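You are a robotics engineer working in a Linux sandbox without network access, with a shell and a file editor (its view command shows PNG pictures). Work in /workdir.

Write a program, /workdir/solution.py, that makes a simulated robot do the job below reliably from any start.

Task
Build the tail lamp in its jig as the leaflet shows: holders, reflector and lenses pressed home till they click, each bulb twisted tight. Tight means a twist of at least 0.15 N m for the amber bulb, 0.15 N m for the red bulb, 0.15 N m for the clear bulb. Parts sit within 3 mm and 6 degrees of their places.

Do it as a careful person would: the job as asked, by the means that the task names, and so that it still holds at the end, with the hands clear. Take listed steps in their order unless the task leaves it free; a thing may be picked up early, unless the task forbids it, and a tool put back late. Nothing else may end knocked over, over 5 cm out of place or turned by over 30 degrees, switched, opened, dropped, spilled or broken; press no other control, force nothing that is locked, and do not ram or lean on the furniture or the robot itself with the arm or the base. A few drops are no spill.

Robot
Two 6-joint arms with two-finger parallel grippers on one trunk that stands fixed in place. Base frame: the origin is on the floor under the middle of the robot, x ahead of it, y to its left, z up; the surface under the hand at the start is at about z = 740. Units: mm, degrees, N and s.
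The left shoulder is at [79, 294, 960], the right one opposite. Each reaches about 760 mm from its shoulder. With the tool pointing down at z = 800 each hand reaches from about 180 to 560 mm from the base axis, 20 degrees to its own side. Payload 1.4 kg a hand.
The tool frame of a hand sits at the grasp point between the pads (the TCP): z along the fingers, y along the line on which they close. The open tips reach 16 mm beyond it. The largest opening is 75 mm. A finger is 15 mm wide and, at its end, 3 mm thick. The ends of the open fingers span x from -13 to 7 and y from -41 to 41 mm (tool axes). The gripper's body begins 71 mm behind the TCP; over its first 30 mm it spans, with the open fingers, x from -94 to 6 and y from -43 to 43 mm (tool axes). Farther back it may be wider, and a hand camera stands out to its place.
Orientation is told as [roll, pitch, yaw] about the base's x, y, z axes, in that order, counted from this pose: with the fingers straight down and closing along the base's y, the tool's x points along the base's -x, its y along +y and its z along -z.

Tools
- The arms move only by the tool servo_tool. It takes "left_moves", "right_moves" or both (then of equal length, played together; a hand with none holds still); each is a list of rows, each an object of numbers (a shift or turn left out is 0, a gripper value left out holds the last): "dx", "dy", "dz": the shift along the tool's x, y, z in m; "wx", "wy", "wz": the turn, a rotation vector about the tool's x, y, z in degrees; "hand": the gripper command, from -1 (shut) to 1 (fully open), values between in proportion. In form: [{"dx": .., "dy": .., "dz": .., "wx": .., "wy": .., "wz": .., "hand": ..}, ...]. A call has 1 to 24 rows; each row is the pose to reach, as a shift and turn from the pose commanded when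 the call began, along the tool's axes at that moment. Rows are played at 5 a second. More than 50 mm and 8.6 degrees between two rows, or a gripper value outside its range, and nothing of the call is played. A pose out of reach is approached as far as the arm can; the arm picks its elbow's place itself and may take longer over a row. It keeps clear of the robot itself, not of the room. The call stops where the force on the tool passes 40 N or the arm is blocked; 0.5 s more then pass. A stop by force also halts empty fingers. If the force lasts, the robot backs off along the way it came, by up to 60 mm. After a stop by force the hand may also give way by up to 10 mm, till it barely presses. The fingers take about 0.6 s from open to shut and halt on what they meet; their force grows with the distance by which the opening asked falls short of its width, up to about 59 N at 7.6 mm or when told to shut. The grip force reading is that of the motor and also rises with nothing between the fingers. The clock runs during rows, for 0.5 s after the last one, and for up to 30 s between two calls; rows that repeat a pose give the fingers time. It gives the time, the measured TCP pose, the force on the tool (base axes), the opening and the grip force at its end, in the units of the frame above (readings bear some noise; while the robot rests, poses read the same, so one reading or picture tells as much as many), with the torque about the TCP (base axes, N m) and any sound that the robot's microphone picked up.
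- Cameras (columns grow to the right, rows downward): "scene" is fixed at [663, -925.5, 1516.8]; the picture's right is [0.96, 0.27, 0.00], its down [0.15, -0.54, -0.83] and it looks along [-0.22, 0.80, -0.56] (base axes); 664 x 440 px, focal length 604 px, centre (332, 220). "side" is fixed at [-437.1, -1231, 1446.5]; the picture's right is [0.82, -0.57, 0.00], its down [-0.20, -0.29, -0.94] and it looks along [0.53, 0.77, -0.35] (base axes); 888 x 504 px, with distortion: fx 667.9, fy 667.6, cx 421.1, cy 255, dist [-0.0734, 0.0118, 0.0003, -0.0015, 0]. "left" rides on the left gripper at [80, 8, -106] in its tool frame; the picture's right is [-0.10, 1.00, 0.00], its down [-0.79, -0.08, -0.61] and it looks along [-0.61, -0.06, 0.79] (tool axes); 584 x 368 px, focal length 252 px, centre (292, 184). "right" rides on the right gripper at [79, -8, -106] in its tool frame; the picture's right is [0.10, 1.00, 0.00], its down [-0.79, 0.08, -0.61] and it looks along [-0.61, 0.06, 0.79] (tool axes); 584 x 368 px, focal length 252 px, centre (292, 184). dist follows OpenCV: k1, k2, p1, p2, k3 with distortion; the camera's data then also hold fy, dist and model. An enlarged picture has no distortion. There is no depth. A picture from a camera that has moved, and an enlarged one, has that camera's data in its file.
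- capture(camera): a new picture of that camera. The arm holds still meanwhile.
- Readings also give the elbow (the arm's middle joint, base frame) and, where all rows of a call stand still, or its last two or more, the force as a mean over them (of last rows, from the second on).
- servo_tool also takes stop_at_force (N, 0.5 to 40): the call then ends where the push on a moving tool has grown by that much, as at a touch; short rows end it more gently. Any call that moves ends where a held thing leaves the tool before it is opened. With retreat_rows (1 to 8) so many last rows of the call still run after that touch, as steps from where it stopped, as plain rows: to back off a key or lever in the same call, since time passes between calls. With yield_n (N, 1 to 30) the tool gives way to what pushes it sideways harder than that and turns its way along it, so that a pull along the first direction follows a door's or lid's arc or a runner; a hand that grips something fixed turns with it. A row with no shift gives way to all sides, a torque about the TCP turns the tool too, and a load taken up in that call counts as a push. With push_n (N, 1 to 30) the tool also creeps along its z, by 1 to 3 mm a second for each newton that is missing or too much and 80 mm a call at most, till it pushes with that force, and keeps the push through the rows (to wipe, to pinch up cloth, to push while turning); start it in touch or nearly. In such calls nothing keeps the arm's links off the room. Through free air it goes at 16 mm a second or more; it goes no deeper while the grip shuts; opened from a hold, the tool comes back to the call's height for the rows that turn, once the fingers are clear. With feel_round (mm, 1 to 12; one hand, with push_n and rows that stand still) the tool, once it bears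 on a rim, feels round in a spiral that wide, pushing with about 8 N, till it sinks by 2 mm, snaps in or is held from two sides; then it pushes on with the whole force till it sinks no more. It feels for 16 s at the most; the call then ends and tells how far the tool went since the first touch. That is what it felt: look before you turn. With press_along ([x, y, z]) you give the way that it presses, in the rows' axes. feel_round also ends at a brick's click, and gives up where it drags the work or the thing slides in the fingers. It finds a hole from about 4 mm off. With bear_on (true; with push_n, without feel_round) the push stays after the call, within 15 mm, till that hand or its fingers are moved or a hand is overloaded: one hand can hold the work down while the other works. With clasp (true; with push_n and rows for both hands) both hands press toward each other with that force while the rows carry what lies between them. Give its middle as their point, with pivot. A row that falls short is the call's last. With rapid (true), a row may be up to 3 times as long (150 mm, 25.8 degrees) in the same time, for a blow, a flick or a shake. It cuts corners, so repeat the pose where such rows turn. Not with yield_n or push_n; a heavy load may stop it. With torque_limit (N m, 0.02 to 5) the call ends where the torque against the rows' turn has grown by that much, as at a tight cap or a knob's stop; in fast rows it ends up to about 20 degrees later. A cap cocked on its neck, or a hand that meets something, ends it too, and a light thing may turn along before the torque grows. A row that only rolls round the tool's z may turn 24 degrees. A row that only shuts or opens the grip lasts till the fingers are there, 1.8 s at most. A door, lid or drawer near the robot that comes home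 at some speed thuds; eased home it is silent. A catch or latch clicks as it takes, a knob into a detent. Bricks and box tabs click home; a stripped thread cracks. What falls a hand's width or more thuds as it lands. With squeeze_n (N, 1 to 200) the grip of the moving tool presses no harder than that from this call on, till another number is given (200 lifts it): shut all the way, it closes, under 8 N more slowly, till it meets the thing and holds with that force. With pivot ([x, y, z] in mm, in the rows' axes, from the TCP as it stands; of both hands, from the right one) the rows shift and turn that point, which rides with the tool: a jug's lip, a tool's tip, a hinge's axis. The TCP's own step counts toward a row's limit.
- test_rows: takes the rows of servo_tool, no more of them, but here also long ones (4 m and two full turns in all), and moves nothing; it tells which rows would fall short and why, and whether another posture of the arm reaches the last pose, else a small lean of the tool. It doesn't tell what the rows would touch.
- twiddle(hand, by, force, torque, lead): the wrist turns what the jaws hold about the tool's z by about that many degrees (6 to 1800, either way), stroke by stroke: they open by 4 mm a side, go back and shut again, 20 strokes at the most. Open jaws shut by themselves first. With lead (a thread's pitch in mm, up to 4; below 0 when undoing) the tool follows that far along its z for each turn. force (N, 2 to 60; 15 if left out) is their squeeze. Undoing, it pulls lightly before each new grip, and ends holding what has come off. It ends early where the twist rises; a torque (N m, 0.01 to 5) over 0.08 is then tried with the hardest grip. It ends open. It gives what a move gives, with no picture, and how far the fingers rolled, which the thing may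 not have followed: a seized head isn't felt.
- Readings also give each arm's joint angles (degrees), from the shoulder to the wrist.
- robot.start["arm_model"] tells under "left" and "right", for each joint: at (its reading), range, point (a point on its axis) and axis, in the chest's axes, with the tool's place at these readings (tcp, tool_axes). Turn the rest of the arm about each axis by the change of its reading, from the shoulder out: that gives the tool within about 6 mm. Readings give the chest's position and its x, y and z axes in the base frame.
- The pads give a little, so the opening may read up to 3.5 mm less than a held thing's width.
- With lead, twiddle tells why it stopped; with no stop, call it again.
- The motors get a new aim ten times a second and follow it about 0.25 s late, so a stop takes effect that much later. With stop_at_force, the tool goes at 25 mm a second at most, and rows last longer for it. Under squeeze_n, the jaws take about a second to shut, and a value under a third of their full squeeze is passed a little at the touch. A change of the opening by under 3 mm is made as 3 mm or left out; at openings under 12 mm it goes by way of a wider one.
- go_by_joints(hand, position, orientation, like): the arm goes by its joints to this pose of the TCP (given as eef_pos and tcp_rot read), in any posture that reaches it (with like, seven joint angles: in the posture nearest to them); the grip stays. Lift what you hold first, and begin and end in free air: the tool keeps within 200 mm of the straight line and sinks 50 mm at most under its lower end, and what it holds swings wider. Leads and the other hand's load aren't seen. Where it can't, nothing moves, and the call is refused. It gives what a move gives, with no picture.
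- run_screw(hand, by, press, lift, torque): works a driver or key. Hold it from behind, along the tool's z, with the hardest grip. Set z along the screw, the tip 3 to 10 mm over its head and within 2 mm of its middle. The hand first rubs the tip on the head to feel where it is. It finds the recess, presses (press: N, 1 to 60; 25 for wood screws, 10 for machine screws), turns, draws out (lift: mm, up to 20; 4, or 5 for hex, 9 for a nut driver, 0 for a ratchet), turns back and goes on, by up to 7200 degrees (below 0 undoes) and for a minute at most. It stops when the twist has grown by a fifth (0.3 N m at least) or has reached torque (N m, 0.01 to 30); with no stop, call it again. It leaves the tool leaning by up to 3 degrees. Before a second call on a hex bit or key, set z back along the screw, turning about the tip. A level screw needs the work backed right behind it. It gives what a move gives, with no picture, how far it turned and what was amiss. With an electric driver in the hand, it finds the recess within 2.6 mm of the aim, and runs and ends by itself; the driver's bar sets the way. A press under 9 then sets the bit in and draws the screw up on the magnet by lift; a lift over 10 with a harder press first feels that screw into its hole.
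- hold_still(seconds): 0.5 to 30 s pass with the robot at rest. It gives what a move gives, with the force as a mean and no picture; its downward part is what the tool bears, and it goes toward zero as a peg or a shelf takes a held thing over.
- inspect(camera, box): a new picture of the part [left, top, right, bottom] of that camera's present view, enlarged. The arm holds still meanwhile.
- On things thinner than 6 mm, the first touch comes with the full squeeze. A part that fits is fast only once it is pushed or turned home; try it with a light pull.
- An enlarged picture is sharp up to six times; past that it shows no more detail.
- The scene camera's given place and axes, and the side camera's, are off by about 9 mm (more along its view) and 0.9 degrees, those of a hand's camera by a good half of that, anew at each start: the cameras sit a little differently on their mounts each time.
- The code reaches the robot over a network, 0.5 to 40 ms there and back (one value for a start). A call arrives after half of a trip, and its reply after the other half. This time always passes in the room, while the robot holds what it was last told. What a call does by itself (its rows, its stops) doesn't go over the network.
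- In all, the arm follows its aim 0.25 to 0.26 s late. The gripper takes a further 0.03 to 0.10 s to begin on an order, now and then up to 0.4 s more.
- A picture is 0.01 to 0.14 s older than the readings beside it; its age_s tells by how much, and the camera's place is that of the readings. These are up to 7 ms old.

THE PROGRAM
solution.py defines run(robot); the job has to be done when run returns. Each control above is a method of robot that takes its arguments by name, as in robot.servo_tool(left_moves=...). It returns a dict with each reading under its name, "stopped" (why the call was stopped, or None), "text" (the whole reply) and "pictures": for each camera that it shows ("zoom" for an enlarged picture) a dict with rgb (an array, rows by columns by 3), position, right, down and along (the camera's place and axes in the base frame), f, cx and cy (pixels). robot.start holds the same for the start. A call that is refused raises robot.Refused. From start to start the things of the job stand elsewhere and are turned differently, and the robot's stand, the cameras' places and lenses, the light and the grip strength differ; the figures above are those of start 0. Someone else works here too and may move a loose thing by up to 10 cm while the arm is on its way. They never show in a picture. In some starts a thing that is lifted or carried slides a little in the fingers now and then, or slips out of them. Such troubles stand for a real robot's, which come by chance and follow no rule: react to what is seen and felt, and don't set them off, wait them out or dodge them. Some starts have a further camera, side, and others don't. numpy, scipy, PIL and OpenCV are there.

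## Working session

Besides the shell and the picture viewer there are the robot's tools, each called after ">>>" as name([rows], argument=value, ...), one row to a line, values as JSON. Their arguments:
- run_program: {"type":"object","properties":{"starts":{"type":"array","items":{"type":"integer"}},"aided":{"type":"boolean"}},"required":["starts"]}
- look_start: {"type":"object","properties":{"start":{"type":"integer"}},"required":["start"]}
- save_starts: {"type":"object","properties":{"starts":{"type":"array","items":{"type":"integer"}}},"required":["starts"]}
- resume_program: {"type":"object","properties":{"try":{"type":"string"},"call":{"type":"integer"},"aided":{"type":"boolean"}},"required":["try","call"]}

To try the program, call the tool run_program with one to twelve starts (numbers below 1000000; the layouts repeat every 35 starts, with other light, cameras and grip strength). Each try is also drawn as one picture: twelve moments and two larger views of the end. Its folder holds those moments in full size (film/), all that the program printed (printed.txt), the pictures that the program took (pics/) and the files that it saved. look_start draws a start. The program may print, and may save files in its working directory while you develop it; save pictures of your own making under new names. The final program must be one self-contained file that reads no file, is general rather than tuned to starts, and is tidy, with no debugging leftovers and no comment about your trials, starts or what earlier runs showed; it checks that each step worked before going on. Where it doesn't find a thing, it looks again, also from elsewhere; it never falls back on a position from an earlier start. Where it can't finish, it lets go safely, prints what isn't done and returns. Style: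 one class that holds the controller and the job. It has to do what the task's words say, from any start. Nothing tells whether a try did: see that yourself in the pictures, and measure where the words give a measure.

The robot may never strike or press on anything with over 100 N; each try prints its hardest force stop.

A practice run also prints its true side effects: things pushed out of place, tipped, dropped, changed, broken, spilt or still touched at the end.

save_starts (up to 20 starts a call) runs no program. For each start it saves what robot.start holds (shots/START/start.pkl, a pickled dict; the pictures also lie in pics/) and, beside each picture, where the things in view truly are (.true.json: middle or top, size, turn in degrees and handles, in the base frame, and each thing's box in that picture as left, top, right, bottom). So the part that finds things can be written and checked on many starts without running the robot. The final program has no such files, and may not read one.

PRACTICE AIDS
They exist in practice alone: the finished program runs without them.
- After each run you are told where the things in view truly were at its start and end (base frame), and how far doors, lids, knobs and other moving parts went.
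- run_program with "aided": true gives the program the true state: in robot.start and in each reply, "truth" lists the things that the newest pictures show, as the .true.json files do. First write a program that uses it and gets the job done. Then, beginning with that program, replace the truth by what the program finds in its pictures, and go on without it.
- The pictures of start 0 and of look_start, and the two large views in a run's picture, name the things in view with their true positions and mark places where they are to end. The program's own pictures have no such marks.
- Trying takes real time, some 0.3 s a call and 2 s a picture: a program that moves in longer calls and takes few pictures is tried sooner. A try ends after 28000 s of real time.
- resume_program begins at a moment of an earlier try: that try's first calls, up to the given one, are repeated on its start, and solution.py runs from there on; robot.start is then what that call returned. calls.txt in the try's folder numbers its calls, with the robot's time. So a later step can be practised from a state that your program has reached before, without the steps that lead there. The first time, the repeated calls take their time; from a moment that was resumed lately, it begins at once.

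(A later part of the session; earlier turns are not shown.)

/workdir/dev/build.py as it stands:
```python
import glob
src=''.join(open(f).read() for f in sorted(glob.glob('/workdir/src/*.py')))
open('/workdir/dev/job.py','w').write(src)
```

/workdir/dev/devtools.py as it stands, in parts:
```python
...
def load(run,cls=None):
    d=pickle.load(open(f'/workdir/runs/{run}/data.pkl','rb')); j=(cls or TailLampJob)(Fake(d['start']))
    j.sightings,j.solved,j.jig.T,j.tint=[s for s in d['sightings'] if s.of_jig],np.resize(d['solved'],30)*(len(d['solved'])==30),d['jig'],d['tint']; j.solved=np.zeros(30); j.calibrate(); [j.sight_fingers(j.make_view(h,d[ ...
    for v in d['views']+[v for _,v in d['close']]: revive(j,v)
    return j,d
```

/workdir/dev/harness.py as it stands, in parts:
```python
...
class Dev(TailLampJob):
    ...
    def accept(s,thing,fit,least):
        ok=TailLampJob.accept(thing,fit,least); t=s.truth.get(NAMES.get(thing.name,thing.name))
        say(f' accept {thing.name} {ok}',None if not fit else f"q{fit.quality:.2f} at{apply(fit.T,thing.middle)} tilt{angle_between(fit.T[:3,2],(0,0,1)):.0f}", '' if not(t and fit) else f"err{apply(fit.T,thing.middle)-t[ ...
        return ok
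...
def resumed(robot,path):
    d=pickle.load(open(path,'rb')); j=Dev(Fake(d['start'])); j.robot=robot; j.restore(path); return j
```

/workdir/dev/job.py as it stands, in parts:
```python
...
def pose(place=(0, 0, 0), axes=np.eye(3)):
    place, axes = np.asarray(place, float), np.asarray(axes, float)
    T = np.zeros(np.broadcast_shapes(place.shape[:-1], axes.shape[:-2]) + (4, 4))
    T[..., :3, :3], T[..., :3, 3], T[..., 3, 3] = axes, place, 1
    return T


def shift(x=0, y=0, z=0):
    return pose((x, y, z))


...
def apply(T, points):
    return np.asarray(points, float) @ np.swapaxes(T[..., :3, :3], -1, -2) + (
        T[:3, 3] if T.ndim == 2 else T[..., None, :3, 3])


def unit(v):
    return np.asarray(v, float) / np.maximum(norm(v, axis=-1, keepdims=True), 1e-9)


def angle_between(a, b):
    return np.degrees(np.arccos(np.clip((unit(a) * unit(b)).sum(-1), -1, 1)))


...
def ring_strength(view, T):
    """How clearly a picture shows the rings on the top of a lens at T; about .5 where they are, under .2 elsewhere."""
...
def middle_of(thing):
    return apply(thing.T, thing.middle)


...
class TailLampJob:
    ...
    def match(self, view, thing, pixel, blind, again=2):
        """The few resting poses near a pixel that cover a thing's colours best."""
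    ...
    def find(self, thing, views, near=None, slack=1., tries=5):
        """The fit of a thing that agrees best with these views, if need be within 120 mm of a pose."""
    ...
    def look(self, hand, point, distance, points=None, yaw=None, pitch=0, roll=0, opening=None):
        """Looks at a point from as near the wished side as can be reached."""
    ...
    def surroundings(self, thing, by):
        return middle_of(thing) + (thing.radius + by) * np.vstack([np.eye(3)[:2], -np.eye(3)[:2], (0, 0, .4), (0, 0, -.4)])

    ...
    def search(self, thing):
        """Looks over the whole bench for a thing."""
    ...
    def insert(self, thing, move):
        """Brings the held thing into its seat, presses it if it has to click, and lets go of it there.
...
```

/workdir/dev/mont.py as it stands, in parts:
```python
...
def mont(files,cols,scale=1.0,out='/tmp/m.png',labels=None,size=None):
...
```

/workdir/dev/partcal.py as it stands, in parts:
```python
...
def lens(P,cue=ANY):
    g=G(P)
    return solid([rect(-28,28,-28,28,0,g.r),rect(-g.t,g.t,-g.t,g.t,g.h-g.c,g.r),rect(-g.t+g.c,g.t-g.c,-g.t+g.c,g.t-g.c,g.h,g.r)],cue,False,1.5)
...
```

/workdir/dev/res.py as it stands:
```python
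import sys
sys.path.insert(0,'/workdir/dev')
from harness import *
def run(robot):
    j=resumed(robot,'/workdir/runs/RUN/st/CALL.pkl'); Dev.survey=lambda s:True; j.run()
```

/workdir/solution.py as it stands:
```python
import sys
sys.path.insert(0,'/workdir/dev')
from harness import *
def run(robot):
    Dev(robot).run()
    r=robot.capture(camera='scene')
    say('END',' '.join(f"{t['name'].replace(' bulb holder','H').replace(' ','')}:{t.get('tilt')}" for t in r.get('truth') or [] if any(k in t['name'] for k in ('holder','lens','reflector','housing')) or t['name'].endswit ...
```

```bash
cd /workdir; cat src/30_sight.py; grep -n "def lens_shape" -A22 src/10_geometry.py;  grep -n "def ring_strength" -A22 src/*.py
```

```text
    # ------------------------------------------------------------ finding things

    def colour_map(self, view, colour):
        """How surely each pixel has a colour, from 0 to 1."""
        if not view.colours:
            log = np.log((view.smooth + 5) / self.tint[view.hand]).astype(np.float32)
            view.colours[None] = (log[..., 0] - log[..., 1], log[..., 2] - log[..., 1], log.mean(2))
        if colour not in view.colours:
            inside = [np.minimum(value - low, high - value) / soft + .5
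                      for value, (low, high), soft in zip(view.colours[None], COLOURS[colour], (.04, .04, .25))]
            view.colours[colour] = np.clip(np.minimum.reduce(inside), 0, 1)
        return view.colours[colour]

    def balance(self, view):
        """Takes the bench top's colour from a picture that shows mostly the bench."""
        seen = view.smooth[~view.mask] + 5
        seen = seen[seen.sum(1) > np.percentile(seen.sum(1), 35)]
        self.tint[view.hand] = np.median(seen, axis=0)
        view.colours.clear()

    def known(self, *but):
        return [t for t in self.things.values()
                if t.T is not None and all(t is not other for other in but + tuple(self.held.values()))]

    def support(self, thing, spot):
        """The height of what a thing at this spot stands on."""
        height = BENCH_Z
        if thing.kind not in ("jig", "board", "leaflet"):
            for other in self.known(thing):
                if other.kind in ("jig", "board", "housing"):
                    base = other.shape.solids[0].corners
                    if (np.abs(apply(inv(other.T), np.r_[spot[:2], other.T[2, 3]])[:2]) < base.max(0)[:2]).all():
                        height = max(height, apply(other.T, base)[:, 2].max())
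        return height

    def blind(self, view, thing):
        """The pixels that tell nothing about a thing: the hand, other things and all but the bench."""
        out = view.mask.copy()
        if thing is not self.jig:
            out |= ~covered(view, self.jig.T, [(x, y, z) for x in np.linspace(*BENCH_X, 25)
                                               for y in np.linspace(*BENCH_Y, 25) for z in (-JIG_TOP, 30)])
        for other in self.known(thing):
            if other.kind == "leaflet":
                out |= grown(covered(view, other.T, other.shape.edges[:, :3]), int(view.f / 40))
            elif apply(inv(view.T) @ other.T, other.corners)[:, 2].min() > 20:
                for colour, area in painted(view, other, other.T).items():
                    if colour not in ("brown", "wood", "black") or alike(colour, thing.colour):
                        out |= grown(area, int(1.5 + view.f / 250))
        return out

    def blobs(self, view, thing, blind):
        """Patches of a thing's colour as (promise, pixel), the likeliest first."""
        colours = [thing.colour] + ["black"] * (thing.kind == "reflector" and thing.rests is thing.all_rests)
        found = ((np.max([self.colour_map(view, colour) for colour in colours], 0) > .5) & ~blind).astype(np.uint8)
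        found = cv2.morphologyEx(found, cv2.MORPH_OPEN, np.ones((3, 3), np.uint8))
        found = cv2.morphologyEx(found, cv2.MORPH_CLOSE, np.ones((5, 5), np.uint8))
        _, _, stats, centres = cv2.connectedComponentsWithStats(found)
        out = []
        for k in np.argsort(-stats[1:, cv2.CC_STAT_AREA])[:10] + 1:
            spot = on_plane(view, centres[k], BENCH_Z + thing.rests[0][2, 3] + thing.middle[2])
            outline = pixels(view, shift(*spot[:2], BENCH_Z) @ thing.rests[0], thing.corners)
            ratio = stats[k, cv2.CC_STAT_AREA] / max(cv2.contourArea(cv2.convexHull(outline.astype(np.float32))), 1)
            distance = norm(spot - view.T[:3, 3])
            if ratio > .1 and distance < 900:
                out.append((min(ratio / .7, 1, 1.5 / ratio) / (distance + 300), centres[k]))
        return sorted(out, key=lambda blob: -blob[0])

    def match(self, view, thing, pixel, blind, again=2):
        """The few resting poses near a pixel that cover a thing's colours best."""
        height = apply(thing.rests[0], thing.middle)[2]
        floor = self.support(thing, on_plane(view, pixel, BENCH_Z + 5 + height))
        spot = on_plane(view, pixel, floor + height)
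        scale = 24 * apply(inv(view.T), spot)[2] / (thing.radius * view.f)
        warp = np.c_[scale * np.eye(2), 56 - scale * np.asarray(pixel)]
        small = Record(T=view.T, f=view.f * scale, centre=(view.centre - pixel) * scale + 38, size=np.array([76, 76]))
        evidence, tried = {}, []
        for colour in {p.colour for p in thing.shape.patches} & set(COLOURS):
            vote = ((2 * self.colour_map(view, colour) - .9) * ~blind).astype(np.float32)
            evidence[colour] = cv2.warpAffine(cv2.GaussianBlur(vote, (0, 0), max(.4 / scale, .3)), warp, (112, 112))
        for r, rest in enumerate(thing.rests):
            upright = abs(rest[2, 2]) > .9
            span = 360 if not upright else 360 / thing.symmetry if thing.symmetry else 1
            for yaw in np.arange(0, span, 15 if thing.radius < 60 else 6):
                T = shift(*spot[:2], floor) @ turn(2, yaw) @ rest
                score = sum(cv2.matchTemplate(evidence[colour], area.astype(np.float32), cv2.TM_CCORR)
                            for colour, area in painted(small, thing, T).items() if colour in evidence)
                _, best, _, corner = cv2.minMaxLoc(score)
                moved = on_plane(view, pixel + (np.array(corner) - 18) / scale, spot[2])
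                tried.append((best, r, shift(*(moved - spot)) @ T))
        tried.sort(key=lambda entry: -entry[0])
        chosen = [tried[0][1:]]
        for score, r, T in tried:
            same = [other for k, other in chosen if k == r]
            if score > .75 * tried[0][0] and len(same) < 3 and all(self.apart(thing, T, U)[1] > 40 for U in same):
                chosen.append((r, T))
        better = pixels(view, chosen[0][1], thing.middle)
        if again and norm(better - pixel) * scale > (2 if thing.radius > 60 else 8):
            return self.match(view, thing, better, blind, again - 1)
        return [T for _, T in chosen]

    @staticmethod
    def apart(thing, A, B):
        """The distance and the angle between two poses of a thing, but for turns that don't show."""
        distance = norm(apply(A, thing.middle) - apply(B, thing.middle))
        if not thing.symmetry:
            return distance, angle_between(A[:3, 2], B[:3, 2])
        return distance, min(norm(between(A @ turn(2, 360 * k / thing.symmetry), B)[3:])
                             for k in range(thing.symmetry))

    @staticmethod
    def spread(thing, T, across, up, tilt, yaw):
        """The covariance of a thing's pose from deviations of its middle in the base's axes."""
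        J = carried(pose(thing.middle, T[:3, :3].T))
        return J @ np.diag(np.square([across, across, up, tilt, tilt, yaw])) @ J.T

    def agreement(self, view, thing, T, blind):
        """How well the colours agree with a thing at T, from 0 to 1, and how much of it shows."""
        X = apply(inv(view.T) @ T, thing.corners)
        outline = project(view, X).astype(np.float32)
        size = max(cv2.contourArea(cv2.convexHull(outline)), 1)
        rim = int(np.sqrt(size) / 7) + 2
        low, high = np.clip([outline.min(0) - rim, outline.max(0) + rim + 1], 0, view.size).astype(int)
        if X[:, 2].min() < 20 or (high - low).min() < 4:
            return 0., 0.
        window = np.s_[low[1]:high[1], low[0]:high[0]]
        areas = painted(Record(T=view.T, f=view.f, centre=view.centre - low, size=high - low), thing, T)
        whole, open_ = np.logical_or.reduce(list(areas.values())), ~blind[window]
        right = sum((self.colour_map(view, colour)[window] if colour in COLOURS else area)[area & open_].sum()
                    for colour, area in areas.items())
        spilt = self.colour_map(view, thing.colour)[window][grown(whole, rim) & ~grown(whole, 1) & open_].sum()
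        shown = (whole & open_).sum()
        return right / (shown + spilt + 1), min(shown / size, 1.)

    def settle(self, view, thing, T, slack=1.):
        """Fits a thing that rests at about T."""
        depth = max(apply(inv(view.T) @ T, thing.middle)[2], 50)
        T = shift(z=self.support(thing, apply(T, thing.middle)) - apply(T, thing.corners)[:, 2].min()) @ T
        return fit_edges(view, thing.shape, T, self.spread(thing, T, 15, slack, slack, 15),
                         max(thing.radius / 14, 3.5) * view.f / depth, view.mask)

    def find(self, thing, views, near=None, slack=1., tries=5):
        """The fit of a thing that agrees best with these views, if need be within 120 mm of a pose."""
        blinds, fits = [self.blind(view, thing) for view in views], []
        spot = None if near is None else apply(near, thing.middle)
        blobs = [(promise, k, pixel) for k, view in enumerate(views)
                 for promise, pixel in self.blobs(view, thing, blinds[k])
                 if near is None or norm(on_plane(view, pixel, spot[2]) - spot) < 120 + thing.radius]
        guesses = [(k, T) for _, k, pixel in sorted(blobs, key=lambda blob: -blob[0])[:tries]
                   for T in self.match(views[k], thing, pixel, blinds[k])]
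        for k, T in guesses + [(0, near)] * (near is not None):
            fit = self.settle(views[k], thing, T, slack)
            if fit:
                colour, shown = np.array([self.agreement(v, thing, fit.T, b) for v, b in zip(views, blinds)]).T
                fit.colour, fit.view = colour @ shown / max(shown.sum(), .7), views[k]
                fit.quality = fit.colour * fit.found
                fits.append(fit)
        return max(fits, key=lambda fit: fit.quality * np.sqrt(fit.hits.sum()), default=None)

    def find_leaflet(self, views):
        """Finds the leaflet's lower edge, beyond the jig, in a plan of the bench made from the views."""
        leaflet, edge = self.things["leaflet"], np.inf
        slope = leaflet.corners[:, 2].max() / leaflet.corners[:, 1].max()
        x, y = np.meshgrid(np.arange(-480, 481, 4.), np.arange(20, 441, 4.))
        strip = np.full((17, 121), -1, np.float32)
        strip[9:, 8:-8] = 1
        frames = [self.jig.T @ shift(z=-JIG_TOP) @ turn(2, yaw) for yaw in range(-24, 25, 2)]
        for _ in range(2):
            tried = []
            for frame in frames:
                votes = np.zeros(x.shape, np.float32)
                for view in views:
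                    X = apply(inv(view.T) @ frame, np.stack([x, y, slope * np.clip(y - edge, 0, 40)], -1))
                    vote = ((2 * self.colour_map(view, "white") - 1) * ~view.mask).astype(np.float32)
                    votes += cv2.remap(vote, project(view, X).astype(np.float32), None, cv2.INTER_LINEAR) * (X[..., 2] > 50)
                _, score, _, (i, j) = cv2.minMaxLoc(cv2.matchTemplate(np.clip(votes, -1, 1), strip, cv2.TM_CCORR))
                tried.append((score, x[0, i + 60], y[j + 9, 0] - 2, frame))
            score, middle, edge, frame = max(tried, key=lambda entry: entry[0])
            frames = [frame]
        if score > .35 * strip.size:
            leaflet.T = frame @ shift(middle, edge)

    # ------------------------------------------------------------ calibration

    def sight_fingers(self, view):
        """Notes where the camera sees its own fingers."""
        hand = view.hand
        tool, J = view.T @ inv(camera_mount(hand)), carried(camera_mount(hand))
        cov, nothing = J @ np.diag(np.square(MOUNT_SPREAD)) @ J.T, np.zeros_like(view.mask)
        starts = [view.T @ shift(x, y, z) @ inv(camera_mount(hand))
                  for x in (-5, 5) for y in (-5, 5) for z in (-10, 0, 10)]
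        fits = [fit_edges(view, finger_shape(view.width), tool, cov, view.f / 22, nothing, T) for T in starts]
        fit = max(filter(None, fits), key=lambda fit: fit.found, default=None)
        if fit and fit.found > .5:
            self.note(view, fit, (.6, .6, .6, .5, .5, .5), False)

    def note(self, view, fit, noise, of_jig):
        """Keeps a view's sighting of the jig or the fingers for the calibration, in place of an earlier one."""
        cov = inv(fit.information + 1e-6 * np.eye(6)) + np.diag(np.square(noise))
        self.sightings = [s for s in self.sightings if s.joints is not view.joints]
        self.sightings.append(Record(hand=view.hand, joints=view.joints, seen=inv(view.T) @ fit.T, of_jig=of_jig,
                                     weight=np.linalg.cholesky(inv(cov)).T))
        view.found = fit.found
        self.calibrate()
        self.place_view(view)

    def calibrate(self):
        """Solves for both arms' joint offsets and shifts, their cameras' seats and the jig's place."""
        def arm(hand, x):
            """Fifteen unknowns make an arm; it is nearly true at a usual pose before its shoulder."""
            shoulder = self.shoulder[hand]
            usual = pose(shoulder + (280, 0, -100), DOWN)
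            bent = arm_links(hand, shoulder, arm_joints(hand, shoulder, usual) + x[..., :6])[0]
            return x[..., :6], x[..., 12:] + (usual - bent)[..., :3, 3], camera_mount(hand) @ step(x[..., 6:12])

        def jig_at(x):
            return shift(z=BENCH_Z + JIG_TOP) @ step(x[..., [0, 1, 0, 0, 0, 2]] * (1, 1, 0, 0, 0, 1))

        def misses(X):
            out = [X[:, :30] / np.tile(np.r_[JOINT_SPREAD, MOUNT_SPREAD, 3, 3, 3], 2), (X[:, 30:] - x[30:]) / 200]
            for k, hand in enumerate(SIDE):
                joints, offset, mount = arm(hand, X[:, 15 * k:15 * k + 15])
                for s in (s for s in self.sightings if s.hand == hand):
                    tool = arm_links(hand, self.shoulder[hand] + offset, s.joints + joints)[0]
                    miss = between(mount @ s.seen, inv(tool) @ jig_at(X[:, 30:]) if s.of_jig else np.eye(4)) @ s.weight.T
                    out.append(miss / (1 + miss[0] @ miss[0] / 40) ** .5)
            return np.hstack(out)

        jig = np.eye(4) if self.jig.T is None else self.jig.T
        x = np.r_[self.solved, jig[:2, 3], np.degrees(np.arctan2(jig[1, 0], jig[0, 0]))]
        for _ in range(20):
            m = misses(x + np.vstack([np.zeros(33), 1e-4 * np.eye(33)]))
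            change = np.linalg.lstsq((m[1:] - m[0]).T / 1e-4, -m[0], rcond=None)[0]
            x = x + change
            if np.abs(change).max() < .02:
                break
        self.solved = x[:30]
        for k, hand in enumerate(SIDE):
            self.joint_offset[hand], self.arm_offset[hand], self.mount[hand] = arm(hand, x[15 * k:15 * k + 15])
        if self.jig.T is not None:
            self.jig.T = jig_at(x[30:])
224:def lens_shape(colour):
225-    outlines = [rect(half, half, z, radius=4.7) for half, z in ((28, 0), (28, 55), (26.1, LENS_TOP))]
226-    return join(solid(outlines, colour + " glass", CUE[colour], gap=1.5),
227-                paint(rect(27.5, 27.5, 55.8, radius=4.7), None, CUE[colour], 3))
228-
229-
230-def reflector_shape():
231-    top = [rect(15 - c, 22.8 - c, z) for z, c in ((7.6, 0), (REFLECTOR_TOP - 1.5, 0), (REFLECTOR_TOP, 1.5))]
232-    return join(solid([rect(15, 22.8, z) for z in (0, 7.6)], "black", gap=1), solid(top, "red", CUE["red"], gap=1))
233-
234-
235-def board_shape():
236-    sockets = [solid([ring(13, z, 30, y, 24) for z in (BOARD_TOP, 22)], "pale", BRIGHT) for y in (-60, 0, 60)]
237-    return join(solid([rect(65, 95, z) for z in (0, BOARD_TOP)], "wood", (.6, 0, -.8), gap=5), *sockets)
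238-
239-
240-def leaflet_shape():
241-    """The leaning card; its origin is the middle of its lower edge."""
242-    return solid([rect(210, 1, 0), rect(210, 1, 265, 0, 186)], "white", (0, 0, .7), gap=8)
243-
244-
245-def finger_shape(width):
246-    """The fingers as the hand's own camera sees them, in the tool's axes."""
src/10_geometry.py:504:def ring_strength(view, T):
src/10_geometry.py-505-    """How clearly a picture shows the rings on the top of a lens at T; about .5 where they are, under .2 elsewhere."""
src/10_geometry.py-506-    x, y = np.meshgrid(*2 * [np.arange(-28, 28.1, .5)])
src/10_geometry.py-507-    u = pixels(view, T, np.stack([x, y, np.full_like(x, LENS_TOP - 1)], -1)).astype(np.float32)
src/10_geometry.py-508-    top = cv2.remap(np.log(view.smooth + 8).mean(2), u, None, cv2.INTER_LINEAR, borderMode=cv2.BORDER_REPLICATE)
src/10_geometry.py-509-    ripple = cv2.GaussianBlur(top, (0, 0), 1) - cv2.GaussianBlur(top, (0, 0), 2.5)
src/10_geometry.py-510-    ripple /= np.sqrt(cv2.GaussianBlur(ripple ** 2, (0, 0), 4)) + .001
src/10_geometry.py-511-    radius = np.hypot(x, y)[10:-10, 10:-10]
src/10_geometry.py-512-    disc = (radius > 3) & (radius < 23)
src/10_geometry.py-513-    waves = [(disc * wave(2 * np.pi * radius / RING_PITCH)).astype(np.float32) for wave in (np.cos, np.sin)]
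src/10_geometry.py-514-    return np.hypot(*(cv2.matchTemplate(ripple, wave, cv2.TM_CCORR) for wave in waves)).max() / disc.sum()
```

```bash
cd /workdir; L=runs/056_start2117/log.txt; a=$(grep -n "pick clear lens -> False #637" $L | cut -d: -f1); b=$(grep -n "^  #699 \|^  #700 " $L | head -1| cut -d: -f1); sed -n "$a,${b}p" $L | sed 's/stops so far: \([0-9]*\), the hardest at 40 N//' | grep -v "refit jig\|^  #6[3-7]" | cut -c1-165; ls runs/056_start2117/pics | sed -n 1,400p | awk -F_ '$1>=509 && $1<=560' | grep png | tr '\n' ' '; ls runs/056_start2117/pics | wc -l; cat dev/mont.py
```

```text
= pick clear lens -> False #637 t846
 plan clear lens right lean90 cost15.5 final=False skew0 to[348.3  -3.8 776. ]
 wayup q0.30 z[ 1. -0.  0.] -> q0.30 z[ 1. -0.  0.] rings0.13
 accept clear lens False q0.30 at[349.3  -9.2 765.8] tilt90 err[-1.7 -0.2 -2.2] ttilt90 #640
 accept clear lens True q0.87 at[349.3  -9.1 766.3] tilt3 err[-1.7 -0.1 -1.7] ttilt90 #641
 plan clear lens right lean12 cost1.9 final=True skew0 to[499.6 -88.3 811.4]
 wayup q0.30 z[ 1. -0. -0.] -> q0.30 z[ 1. -0. -0.] rings0.10
 accept clear lens False q0.30 at[349.6  -9.7 766.1] tilt90 err[-1.4 -0.7 -1.9] ttilt90 #644
 accept clear lens True q0.97 at[349.9  -8.9 765.5] tilt90 err[-1.1  0.1 -2.5] ttilt90 #645
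 plan clear lens left lean-90 cost15.4 final=False skew0 to[348.8  -0.8 776. ]
 wayup q0.30 z[ 1. -0. -0.] -> q0.30 z[ 1. -0. -0.] rings0.17
 accept clear lens False q0.30 at[347.5  -7.8 766.5] tilt90 err[-3.5  1.2 -1.5] ttilt90 #650
 accept clear lens True q0.93 at[348.3  -7.8 765.7] tilt88 err[-2.7  1.2 -2.3] ttilt90 #651
 plan clear lens left lean-90 cost15.4 final=False skew0 to[348.8  -0.8 776. ]
 wayup q0.30 z[ 1. -0. -0.] -> q0.30 z[ 1. -0. -0.] rings0.04
 accept clear lens True q0.30 at[347.6  -7.6 766.6] tilt91 err[-3.4  1.4 -1.4] ttilt90 #654
= locate clear lens -> True #654 t867
 plan clear lens left lean-90 cost15.4 final=False skew0 to[348.8  -0.8 776. ]
 refit clear lens q0.83 found1.00 col0.83 n224 d[ 2.1 -0.9  1. ] rot[-0.2 -0.  -0.1] #657 true[351.0, -9.0, 768.0] tilt90 mine[349.7  -8.5 767.6]
 lower left-0.3 None
= pick clear lens -> True #661 t878
 refit clear lens q0.83 found0.89 col0.93 n148 d[-0.3  0.9 -1.4] rot[ 0.1  0.2 -0.1] #664 true[351.0, -5.0, 829.0] tilt90 mine[348.4  -4.7 827.6]
 lower left1.5 clear lens
= set_down clear lens -> None #668 t889
 plan clear lens right lean36 cost8.0 final=True skew0 to[499.6 -91.6 810.7]
 wayup q0.30 z[-0.2 -1.   0. ] -> q0.30 z[-0.2 -1.   0. ] rings0.03
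 accept clear lens False q0.30 at[349.4  -5.8 765.3] tilt89 err[-1.6  1.2 -2.7] ttilt90 #673
 accept clear lens True q0.96 at[349.5  -5.4 764.4] tilt89 err[-1.5  1.6 -3.6] ttilt90 #674
 plan clear lens right lean36 cost7.9 final=True skew0 to[499.6 -91.6 810.7]
 wayup q0.30 z[-0.2 -1.   0. ] -> q0.30 z[-0.2 -1.   0. ] rings0.04
 accept clear lens False q0.30 at[351.2  -6.5 764.8] tilt88 err[ 0.2  0.5 -3.2] ttilt90 #677
 accept clear lens True q0.95 at[351.2  -6.1 764.1] tilt88 err[ 0.2  0.9 -3.9] ttilt90 #678
 plan clear lens right lean36 cost7.9 final=True skew0 to[499.6 -91.6 810.7]
  #680 t902 r9  at[352.2   8.8 853.9] F[1.5 2.  0.4] M-0.03 w75.0 g0 
 wayup q0.30 z[-0.2 -1.   0. ] -> q0.30 z[-0.2 -1.   0. ] rings0.05
 accept clear lens False q0.30 at[348.4  -4.5 765.1] tilt89 err[-2.6  2.5 -2.9] ttilt90 #681
 accept clear lens True q0.86 at[348.2  -4.  763.3] tilt88 err[-2.8  3.  -4.7] ttilt90 #682
 plan clear lens right lean36 cost8.0 final=True skew0 to[499.6 -91.6 810.7]
  #684 t907 r15  at[363.6  -3.7 854.3] F[ 1.3  0.1 -0.8] M0.05 w75.0 g0 
 wayup q0.30 z[ 0. -0. -1.] -> q0.30 z[ 0. -0. -1.] rings0.10
 accept clear lens True q0.30 at[347.4  -6.  770.7] tilt177 err[-3.6  1.   2.7] ttilt90 #685
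= locate clear lens -> True #685 t907
 plan clear lens left lean132 cost19.7 final=False skew0 to[351.5  76.1 774.9]
  #687 t911 r15  at[ 263.5 -330.2  996.9] F[0.1 0.9 0.6] M-0.02 w75.0 g0 
  #689 t916 l18  at[347.1   2.4 835. ] F[-0.9 -0.2  0.2] M0.03 w75.0 g0 
 refit clear lens q0.40 found0.58 col0.68 n154 d[ 0.5 -0.3 -5.2] rot[-0.2  0.4  0.3] #690 true[351.0, -7.0, 768.0] tilt90 mine[347.9  -6.4 765.5]
  #691 t918 l4 stop12 at[349.7  -0.7 803.1] F[-1.4  0.7  0.6] M0.0 w67.1 g0 
  #692 t920 l7 stop10 at[350.7  -1.5 773.8] F[ 0.4 -0.7  0.9] M0.02 w67.1 g0 
 lower left1.7 None
  #693 t921 l2 stop12 at[349.3   0.9 772.6] F[ 1.4 -0.2 -0.7] M0.02 w67.1 g0 
  #694 t922 l1 sque50.0 at[349.5   0.6 772.9] F[ 1.2 -0.6  0. ] M0.03 w55.0 g54 
  #695 t923 l3  at[351.5   1.9 832.3] F[ 0.1  0.  -1.1] M0.02 w55.0 g54 
= pick clear lens -> True #695 t923
  #697 t926 l24  at[330.7  39.4 857.9] F[-1.9  0.7  0.6] M0.01 w0.0 g42 heard: thud |  | stopped in row 9 (left hand): the held thing left the tool; the commanded po
= set_down clear lens -> None #697 t926
 plan clear lens left lean120 cost54.7 final=False skew0 to[365.7 149.7 775.7]
  #699 t929 l10  at[332.1  25.4 831.6] F[-1.5  1.   0.1] M-0.01 w75.0 g0 
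648
import sys,cv2,numpy as np
def mont(files,cols,scale=1.0,out='/tmp/m.png',labels=None,size=None):
    ims=[cv2.imread(f) if isinstance(f,str) else f for f in files]
    if size: 
        ims=[cv2.resize(i,None,fx=min(size[0]/i.shape[1],size[1]/i.shape[0]),fy=min(size[0]/i.shape[1],size[1]/i.shape[0]),interpolation=cv2.INTER_CUBIC) for i in ims]
    elif scale!=1: ims=[cv2.resize(i,None,fx=scale,fy=scale,interpolation=cv2.INTER_CUBIC if scale>1 else cv2.INTER_AREA) for i in ims]
    h=max(i.shape[0] for i in ims); w=max(i.shape[1] for i in ims)
    rows=(len(ims)+cols-1)//cols
    M=np.zeros((rows*h,cols*w,3),np.uint8)
    for k,i in enumerate(ims):
        if i.ndim==2: i=cv2.cvtColor(i,cv2.COLOR_GRAY2BGR)
        i=i.copy()
        lab=labels[k] if labels else (files[k][-28:] if isinstance(files[k],str) else str(k))
        cv2.putText(i,lab,(3,12),0,0.4,(0,255,255),1)
        M[k//cols*h:k//cols*h+i.shape[0],k%cols*w:k%cols*w+i.shape[1]]=i
    cv2.imwrite(out,M)
if __name__=='__main__':
    mont(sys.argv[3:],int(sys.argv[1]),float(sys.argv[2]))
```

```bash
cd /workdir; ls runs/056_start2117/pics | tail -3; ls runs/056_start2117/pics | grep png | wc -l; grep -n "inspect\|capture" runs/056_start2117/calls.txt | awk '{split($1,a,":"); n++; if (a[2]>=509 && a[2]<=560) printf "%s:%d ", a[2], n}'; echo; L=runs/056_start2117/log.txt; a=$(grep -n "^  #697 " $L | cut -d: -f1); sed -n "$a,+45p" $L | sed 's/stops so far: \([0-9]*\), the hardest at 40 N//' | grep -v "^  #" | cut -c1-165 | head -24
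```

```text
986_right.png
989_right.json
989_right.png
324
511:95 512:96 515:97 516:98 519:99 520:100 523:101 526:102 535:103 544:104 545:105 548:106 549:107 552:108 553:109 556:110 560:111 
= set_down clear lens -> None #697 t926
 plan clear lens left lean120 cost54.7 final=False skew0 to[365.7 149.7 775.7]
 wayup q0.00 z[-0.6  0.1 -0.8] -> q0.00 z[-0.6  0.1 -0.8] rings0.06
 accept clear lens False q0.00 at[327.5  32.9 782.6] tilt143 err[ 354.5 -356.1  754.6] ttilt180 #700
 accept clear lens False q0.00 at[328.4  31.1 782.6] tilt143 err[ 355.4 -357.9  754.6] ttilt180 #701
 plan clear lens left lean120 cost54.7 final=False skew0 to[365.7 149.7 775.7]
 wayup q0.00 z[-0.6  0.1 -0.8] -> q0.00 z[-0.6  0.1 -0.8] rings0.06
 accept clear lens False q0.00 at[328.3  33.  782.6] tilt143 err[ 355.3 -356.   754.6] ttilt180 #704
 accept clear lens False q0.00 at[325.8  32.2 782.7] tilt142 err[ 352.8 -356.8  754.7] ttilt180 #705
 accept clear lens False None  #717
 accept clear lens False q0.14 at[349.3 522.2 768.5] tilt90 err[376.3 133.2 740.5] ttilt180 #731
 accept clear lens True q0.29 at[362.6 501.  768.4] tilt76 err[389.6 112.  740.4] ttilt180 #731
= search clear lens -> True #731 t952
 plan clear lens left lean12 cost1000.8 final=True skew0 to[499.6 -88.3 811.4]
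 wayup q0.20 z[-0.  -0.7 -0.8] -> q0.20 z[-0.  -0.7 -0.8] rings0.03
 accept clear lens False q0.20 at[295.7 499.  764.6] tilt139 err[322.7 110.  736.6] ttilt180 #736
 accept clear lens False q0.06 at[404.6 508.4 768.2] tilt90 err[431.6 119.4 740.2] ttilt180 #737
 plan clear lens left lean12 cost1000.8 final=True skew0 to[499.6 -88.3 811.4]
 wayup q0.00 z[-0.8 -0.5  0.2] -> q0.00 z[-0.8 -0.5  0.2] rings0.05
 accept clear lens False q0.00 at[362.3 502.  780.1] tilt76 err[389.3 113.  752.1] ttilt180 #741
 accept clear lens False q0.00 at[363.3 500.9 780.1] tilt77 err[390.3 111.9 752.1] ttilt180 #742
 accept clear lens False q0.25 at[634.7 503.7 768. ] tilt89 err[661.7 114.7 740. ] ttilt180 #754
```

```bash
cd /workdir/runs/056_start2117/pics; ls 51*.png 52*.png 54*.png 55*.png; python3 - <<'EOF'
import sys,glob; sys.path.insert(0,'/workdir/dev')
from mont import mont
f=[glob.glob(f'{n}_*.png')[0] for n in (511,515,519,523,544,548,552,556,477)]
mont(f,3,1.0)
EOF
sed -n 695,698p ../calls.txt; L=../log.txt; grep "^  #69[5-7] " $L | cut -c1-100
```

```text
521_zoom.png
524_zoom.png
527_zoom.png
544_zoom.png
547_zoom.png
556_zoom.png
559_zoom.png
695 923.2 s servo_tool
696 923.4 s test_rows
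697 925.7 s servo_tool
698 926.4 s test_rows
  #695 t923 l3  at[351.5   1.9 832.3] F[ 0.1  0.  -1.1] M0.02 w55.0 g54 stops so far: 1, the hardest
  #697 t926 l24  at[330.7  39.4 857.9] F[-1.9  0.7  0.6] M0.01 w0.0 g42 heard: thud | stops so far: ls: cannot access '51*.png': No such file or directory
Traceback (most recent call last):
  File "<stdin>", line 3, in <module>
IndexError: list index out of range
```

View /tmp/m.png

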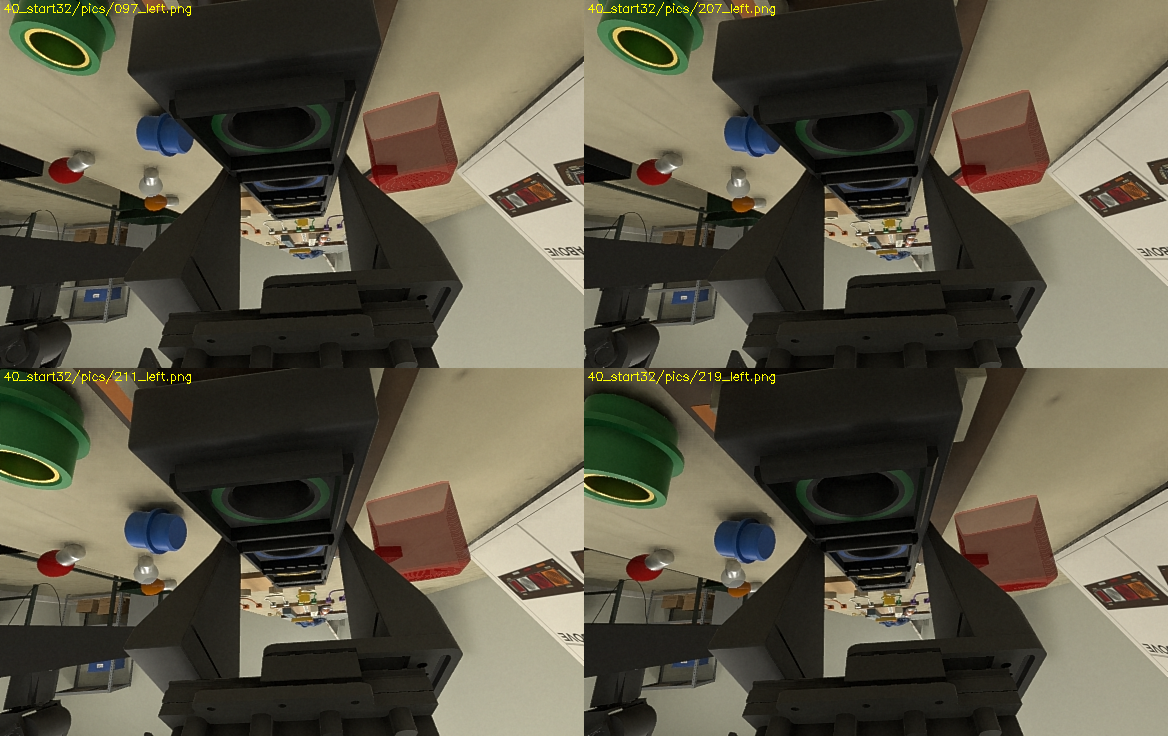

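```bash
cd /workdir; cat > dev/pc.py <<'EOF'
import sys,glob,os,re
sys.path.insert(0,'/workdir/dev')
from mont import mont
def pics(run):
    d=glob.glob(f'/workdir/runs/{run}*')[0]
    calls=[int(l.split()[0]) for l in open(d+'/calls.txt') if re.search('inspect|capture',l) and l.split()[0].isdigit()]
    files=sorted((f for f in glob.glob(d+'/pics/*.png') if not os.path.basename(f).startswith('000')),key=lambda f:int(os.path.basename(f).split('_')[0]))
    return calls,files
if __name__=='__main__':
    c,f=pics(sys.argv[1]); print(len(c),len(f),c[:8],[os.path.basename(x) for x in f[:8]],c[-3:],[os.path.basename(x) for x in f[-3:]])
    m=dict(zip(c[-len(f):],f)); ns=[int(a) for a in sys.argv[4:]]
    mont([m[n] for n in ns],int(sys.argv[2]),float(sys.argv[3]),labels=[str(n) for n in ns])
EOF
python3 dev/pc.py 056_start2117 3 0.8 511 515 519 523 544 548 552 556 477
```

```text
320 320 [5, 8, 11, 14, 17, 20, 23, 26] ['005_left.png', '009_left.png', '012_left.png', '015_left.png', '019_left.png', '023_left.png', '026_left.png', '030_left.png'] [1473, 1477, 1482] ['1542_left.png', '1546_zoom.png', '1551_scene.png']
```

View /tmp/m.png

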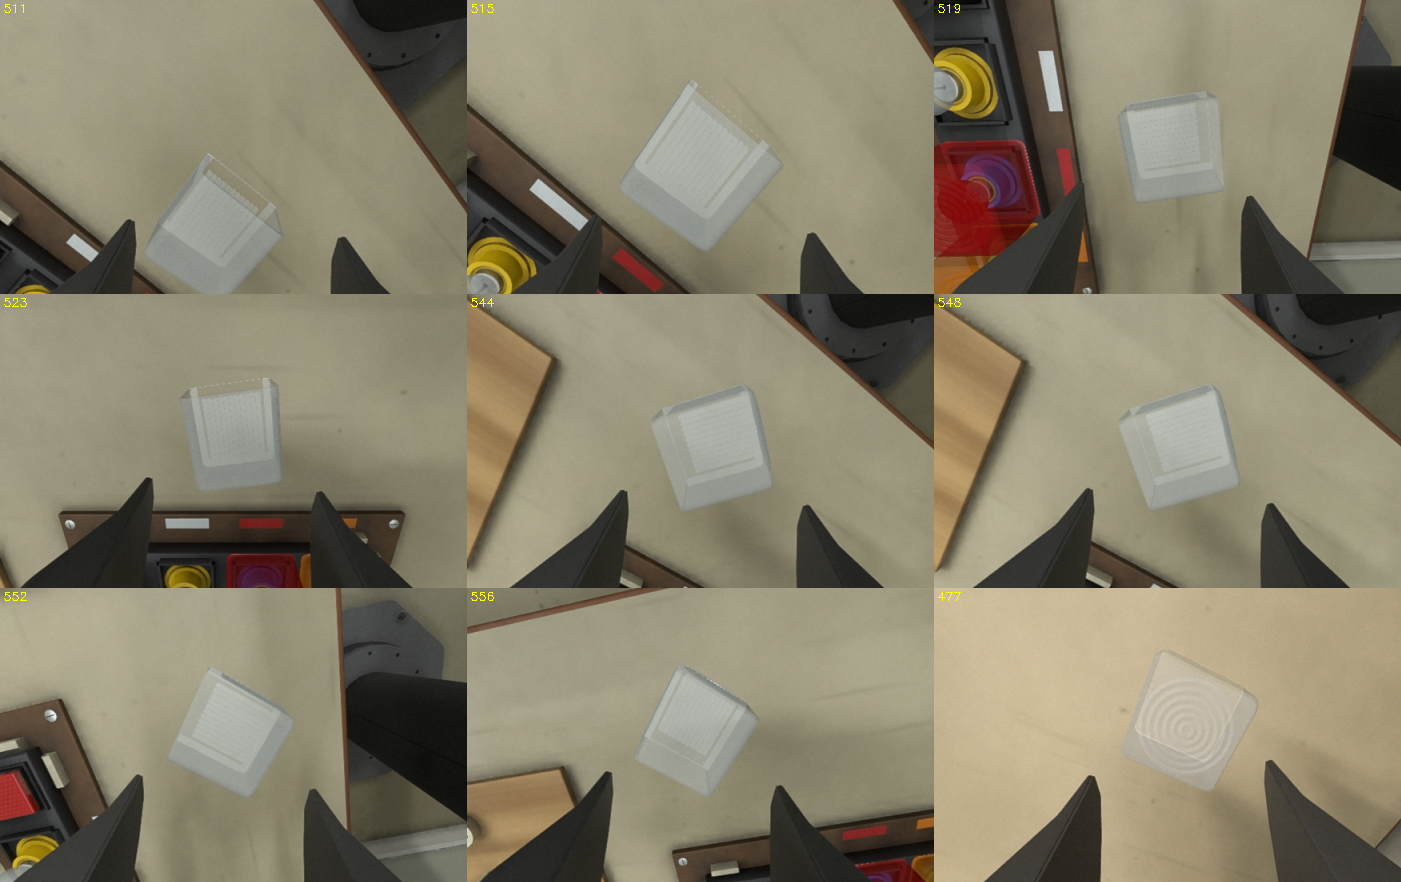

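```bash
cd /workdir; python3 - <<'EOF'
import glob,re,collections
n=0; C=collections.Counter(); runs=0
for d in sorted(glob.glob('runs/0[3-5]*')):
    try: L=open(d+'/log.txt').read().splitlines()
    except: continue
    if not any('= survey' in l for l in L): continue
    runs+=1; last=None; out=[]
    for i,l in enumerate(L):
        m=re.match(r'= pick (.*) -> True',l)
        if m: last=m[1]
        if 'left the tool' in l and re.search(r' w0\.\d',l):
            nxt=next((x for x in L[i:] if x.startswith(' accept '+str(last))),'')
            out.append(f"{last}@{l.split()[0]}:{re.findall('ttilt([0-9]+)',nxt)}")
    if out: print(d[5:],out)
print(runs)
EOF
cat dev/leafchk.py | head -30
```

```text
038_start11 ['reflector@#370:[]']
039_start22 ["clear lens@#555:['90']"]
042_start45 ["clear lens@#535:['0']"]
042_start52 ["amber bulb@#120:['81']"]
056_start2108 ["red lens@#507:['90']"]
056_start2112 ["amber lens@#488:['90']"]
056_start2117 ["clear lens@#505:['90']", "clear lens@#697:['180']"]
73
import sys; sys.path.insert(0,'/workdir/dev')
from evalplan import *
for run in sorted(sum((glob.glob('/workdir/runs/'+a+'*') for a in sys.argv[1:]),[])):
    sts=sorted(glob.glob(run+'/st/*.pkl'),key=lambda p:int(p.split('/')[-1][:-4]))
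    if not sts: continue
    d=pickle.load(open(sts[0],'rb')); n=int(run.split('start')[-1]); th=truth_of(n%35); L=d['things']['leaflet']; o=th.get('tail lamp leaflet') or d.get('truth',{}).get('tail lamp leaflet')
    mine=None if L.T is None else (middle_of(L).round().tolist(),round(np.degrees(np.arctan2(L.T[1,0],L.T[0,0]))))
    print(run[14:],mine,o and (o['centre'],o['yaw'],o.get('size'),o.get('tilt')))
```

```bash
cd /workdir; python3 dev/leafchk.py 054 056 053_start121 2>&1 | cut -c1-140; for r in 2108 2112; do grep -h "wayup" runs/056_start$r/log.txt | cut -c1-90 | tail -n +1 | awk '{print $NF}' | tr '\n' ' '; echo; done; cat dev/res.sh; ls runs/056_start2117/st runs/056_start2108/st runs/056_start2112/st | tr '\n' ' '
```

```text
053_start121 ([801.0, 195.0, 872.0], -86) None
054_start2100 ([730.0, 114.0, 872.0], -98) ([730.0, 116.0, 873.0], -97.0, [420.0, 193.0, 265.0], 0)
054_start2101 ([806.0, 43.0, 872.0], -90) None
054_start2102 ([733.0, 5.0, 872.0], -84) ([730.0, 13.0, 873.0], -84.0, [420.0, 193.0, 265.0], 0)
054_start2103 ([769.0, -85.0, 872.0], -92) None
054_start2104 ([815.0, -170.0, 872.0], -84) None
054_start2105 ([768.0, 21.0, 872.0], -90) None
054_start2106 ([749.0, -57.0, 872.0], -84) ([745.0, -51.0, 873.0], -85.0, [420.0, 193.0, 265.0], 0)
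054_start2107 ([790.0, -119.0, 872.0], -82) ([783.0, -108.0, 873.0], -82.0, [420.0, 193.0, 265.0], 0)
056_start2108 ([728.0, 35.0, 872.0], -82) None
056_start2109 ([724.0, 115.0, 872.0], -86) None
056_start2110 ([692.0, -151.0, 872.0], -96) ([689.0, -140.0, 873.0], -97.0, [420.0, 193.0, 265.0], 0)
056_start2111 ([677.0, 107.0, 872.0], -86) ([674.0, 111.0, 873.0], -87.0, [420.0, 193.0, 265.0], 0)
056_start2112 ([715.0, 15.0, 872.0], -86) ([715.0, 15.0, 873.0], -86.0, [420.0, 193.0, 265.0], 0)
056_start2113 ([829.0, 50.0, 872.0], -86) None
056_start2114 ([768.0, 135.0, 872.0], -94) None
056_start2115 ([721.0, 86.0, 872.0], -84) None
056_start2117 ([788.0, -86.0, 872.0], -94) None
rings0.59 rings0.57 rings0.05 rings0.52 rings0.06 rings0.54 rings0.56 rings0.51 
rings0.56 rings0.05 rings0.12 rings0.08 rings0.20 rings0.04 rings0.06 rings0.05 rings0.16 rings0.58 rings0.54 rings0.54 
#!/bin/bash
python3 /workdir/dev/build.py; sed "s/RUN/$1/;s/CALL/$2/" /workdir/dev/res.py > /workdir/solution.py
runs/056_start2108/st: 106.pkl 136.pkl 164.pkl 191.pkl 249.pkl 320.pkl 366.pkl 431.pkl 459.pkl 493.pkl 510.pkl 571.pkl 64.pkl  runs/056_start2112/st: 160.pkl 188.pkl 275.pkl 319.pkl 383.pkl 446.pkl 474.pkl 491.pkl 564.pkl 602.pkl 64.pkl 94.pkl  runs/056_start2117/st: 1157.pkl 1312.pkl 133.pkl 161.pkl 188.pkl 222.pkl 270.pkl 316.pkl 385.pkl 417.pkl 446.pkl 474.pkl 508.pkl 615.pkl 64.pkl 821.pkl 994.pkl 
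```

```bash
cd /workdir; grep -n "BENCH_X\|BENCH_Y" src/10_geometry.py; grep "accept clear lens True" runs/056_start2117/log.txt | tail -22 | cut -c24-60 | tr '\n' ';'; python3 - <<'EOF'
import sys,glob,json; sys.path.insert(0,'/workdir/dev')
from pc import *
c,f=pics('056_start2117'); m=dict(zip(c,f))
ns=[n for n in c if 765<n<800][:4]; print(ns)
mont([m[n] for n in ns]+['runs/056_start2117/pics/000_scene.png', f[-1]],3,size=(470,300),labels=[str(n) for n in ns]+['s','e'])
import pickle
from evalplan import *
seen={}
for p in glob.glob('/workdir/shots/*/pics/*.true.json')+glob.glob('/workdir/shots/*/*.true.json'):
    T=json.load(open(p)); T=T if isinstance(T,list) else T.get('things',T)
    for t in T: seen.setdefault(t['name'],[]).append(t)
print(list(seen))
EOF
```

```text
176:BENCH_X, BENCH_Y = (-520., 560.), (-256., 425.)
 q0.87 at[349.3  -9.1 766.3] tilt3 er; q0.97 at[349.9  -8.9 765.5] tilt90 e; q0.93 at[348.3  -7.8 765.7] tilt88 e; q0.30 at[347.6  -7.6 766.6] tilt91 e; q0.96 at[349.5  -5.4 764.4] tilt89 e; q0.95 at[351.2  -6.1 764.1] tilt88 e; q0.86 at[348.2  -4.  763.3] tilt88 e; q0.30 at[347.4  -6.  770.7] tilt177 ; q0.29 at[362.6 501.  768.4] tilt76 e; q0.29 at[ 981.2 -579.1  768.7] tilt6; q0.42 at[889.6 508.  768.2] tilt89 e; q0.24 at[365.6 496.4 770.4] tilt104 ; q0.29 at[ 977.2 -603.2  768.9] tilt9; q0.40 at[887.7 507.6 768.8] tilt90 e; q0.25 at[368.1 498.8 769.9] tilt156 ; q0.38 at[ 977.8 -579.7  767.9] tilt1; q0.40 at[882.3 506.  767.9] tilt89 e; q0.27 at[ 965.6 -469.8  768.3] tilt9; q0.21 at[369.9 495.4 770.5] tilt72 e; q0.44 at[885.7 505.8 768.8] tilt89 e; q0.26 at[ 958.3 -471.4  770.9] tilt7; q0.22 at[372.2 496.2 769.5] tilt79 e;[768, 792, 793]
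['tail lamp housing', 'green bulb holder', 'blue bulb holder', 'yellow bulb holder', 'amber bulb', 'red bulb', 'clear bulb', 'red reflector', 'amber lens', 'red lens', 'clear lens', 'orange lead', 'white lead', 'orange plug', 'bulb board', 'white plug', 'green lead', 'purple lead', 'tail lamp leaflet']
```

View /tmp/m.png

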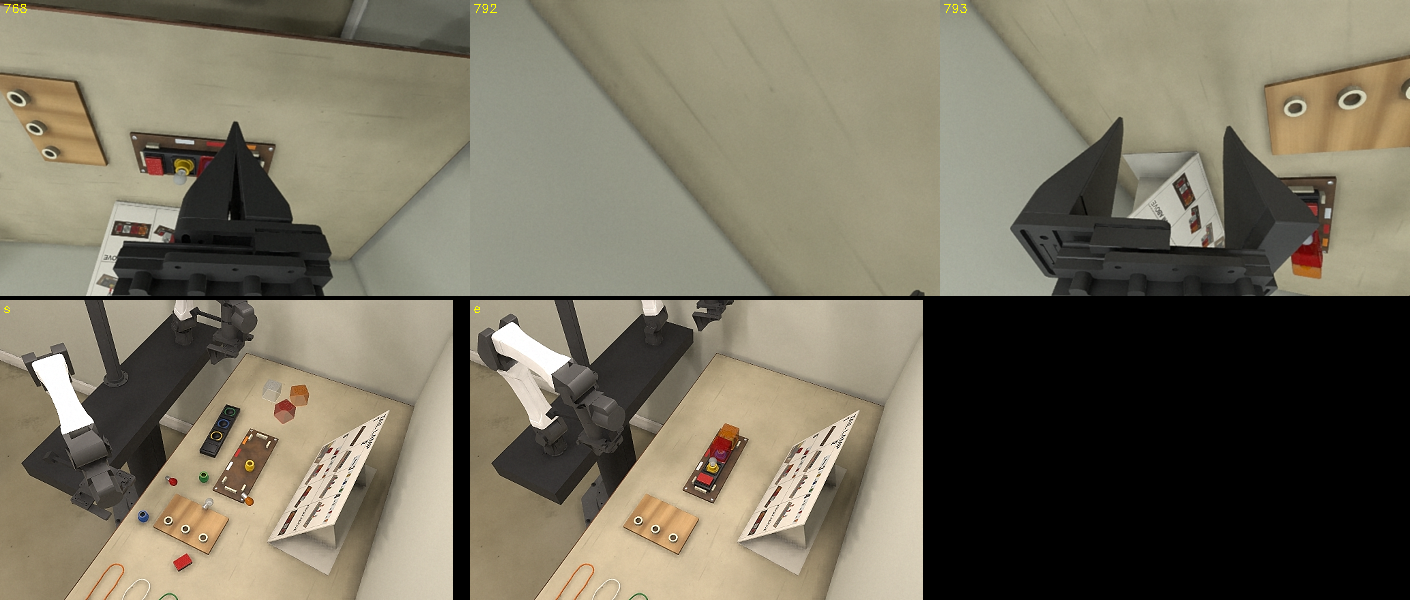

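```bash
cd /workdir; cat dev/res.py; cat > dev/oblique.py <<'EOF'
import sys
sys.path.insert(0,'/workdir/dev')
from harness import *
def run(robot):
    j=resumed(robot,'/workdir/runs/RUN/st/CALL.pkl'); lens=j.things['NAME']; out=[]
    hand='HAND'; spot=middle_of(lens)
    v=j.look(hand,spot,185,j.surroundings(lens,45),None,10,opening=75)
    f=j.find(lens,[v],lens.T,tries=3); j.accept(lens,f,.3); spot=middle_of(lens)
    for pitch in (-15,-30):
      for yaw in range(-90,91,30):
        v=j.look(hand,spot,185,j.surroundings(lens,12),yaw,pitch,opening=75)
        f=j.find(lens,[v],lens.T,tries=3)
        if not f: print(pitch,yaw,None); continue
        ray=unit(spot-v.T[:3,3]); middle=shift(*lens.middle)
        lies=f.T@middle@pose(axes=Rotation.create_group("O").as_matrix())@inv(middle); best={}
        for T in lies:
            k=tuple(np.round(T[:3,2],1)); best[k]=max(best.get(k,0),ring_strength(v,T))
        b=sorted(best.items(),key=lambda e:-e[1])[:2]
        print(pitch,yaw,f'#{j.ncall} ray az{np.degrees(np.arctan2(ray[1],ray[0])):.0f} tilt{angle_between(ray,(0,0,-1)):.0f} q{f.quality:.2f} err{(apply(f.T,lens.middle)-spot).round()}',[(np.array(k).tolist(),round(float(s),2),round(float(-ray@k),2)) for k,s in b])
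        out.append((v,f.T))
    pickle.dump(out,open('views.pkl','wb'))
EOF
sed 's/RUN/056_start2117/;s/CALL/508/;s/NAME/clear lens/;s/HAND/right/' dev/oblique.py > solution.py
```

```text
import sys
sys.path.insert(0,'/workdir/dev')
from harness import *
def run(robot):
    j=resumed(robot,'/workdir/runs/RUN/st/CALL.pkl'); Dev.survey=lambda s:True; j.run()
```

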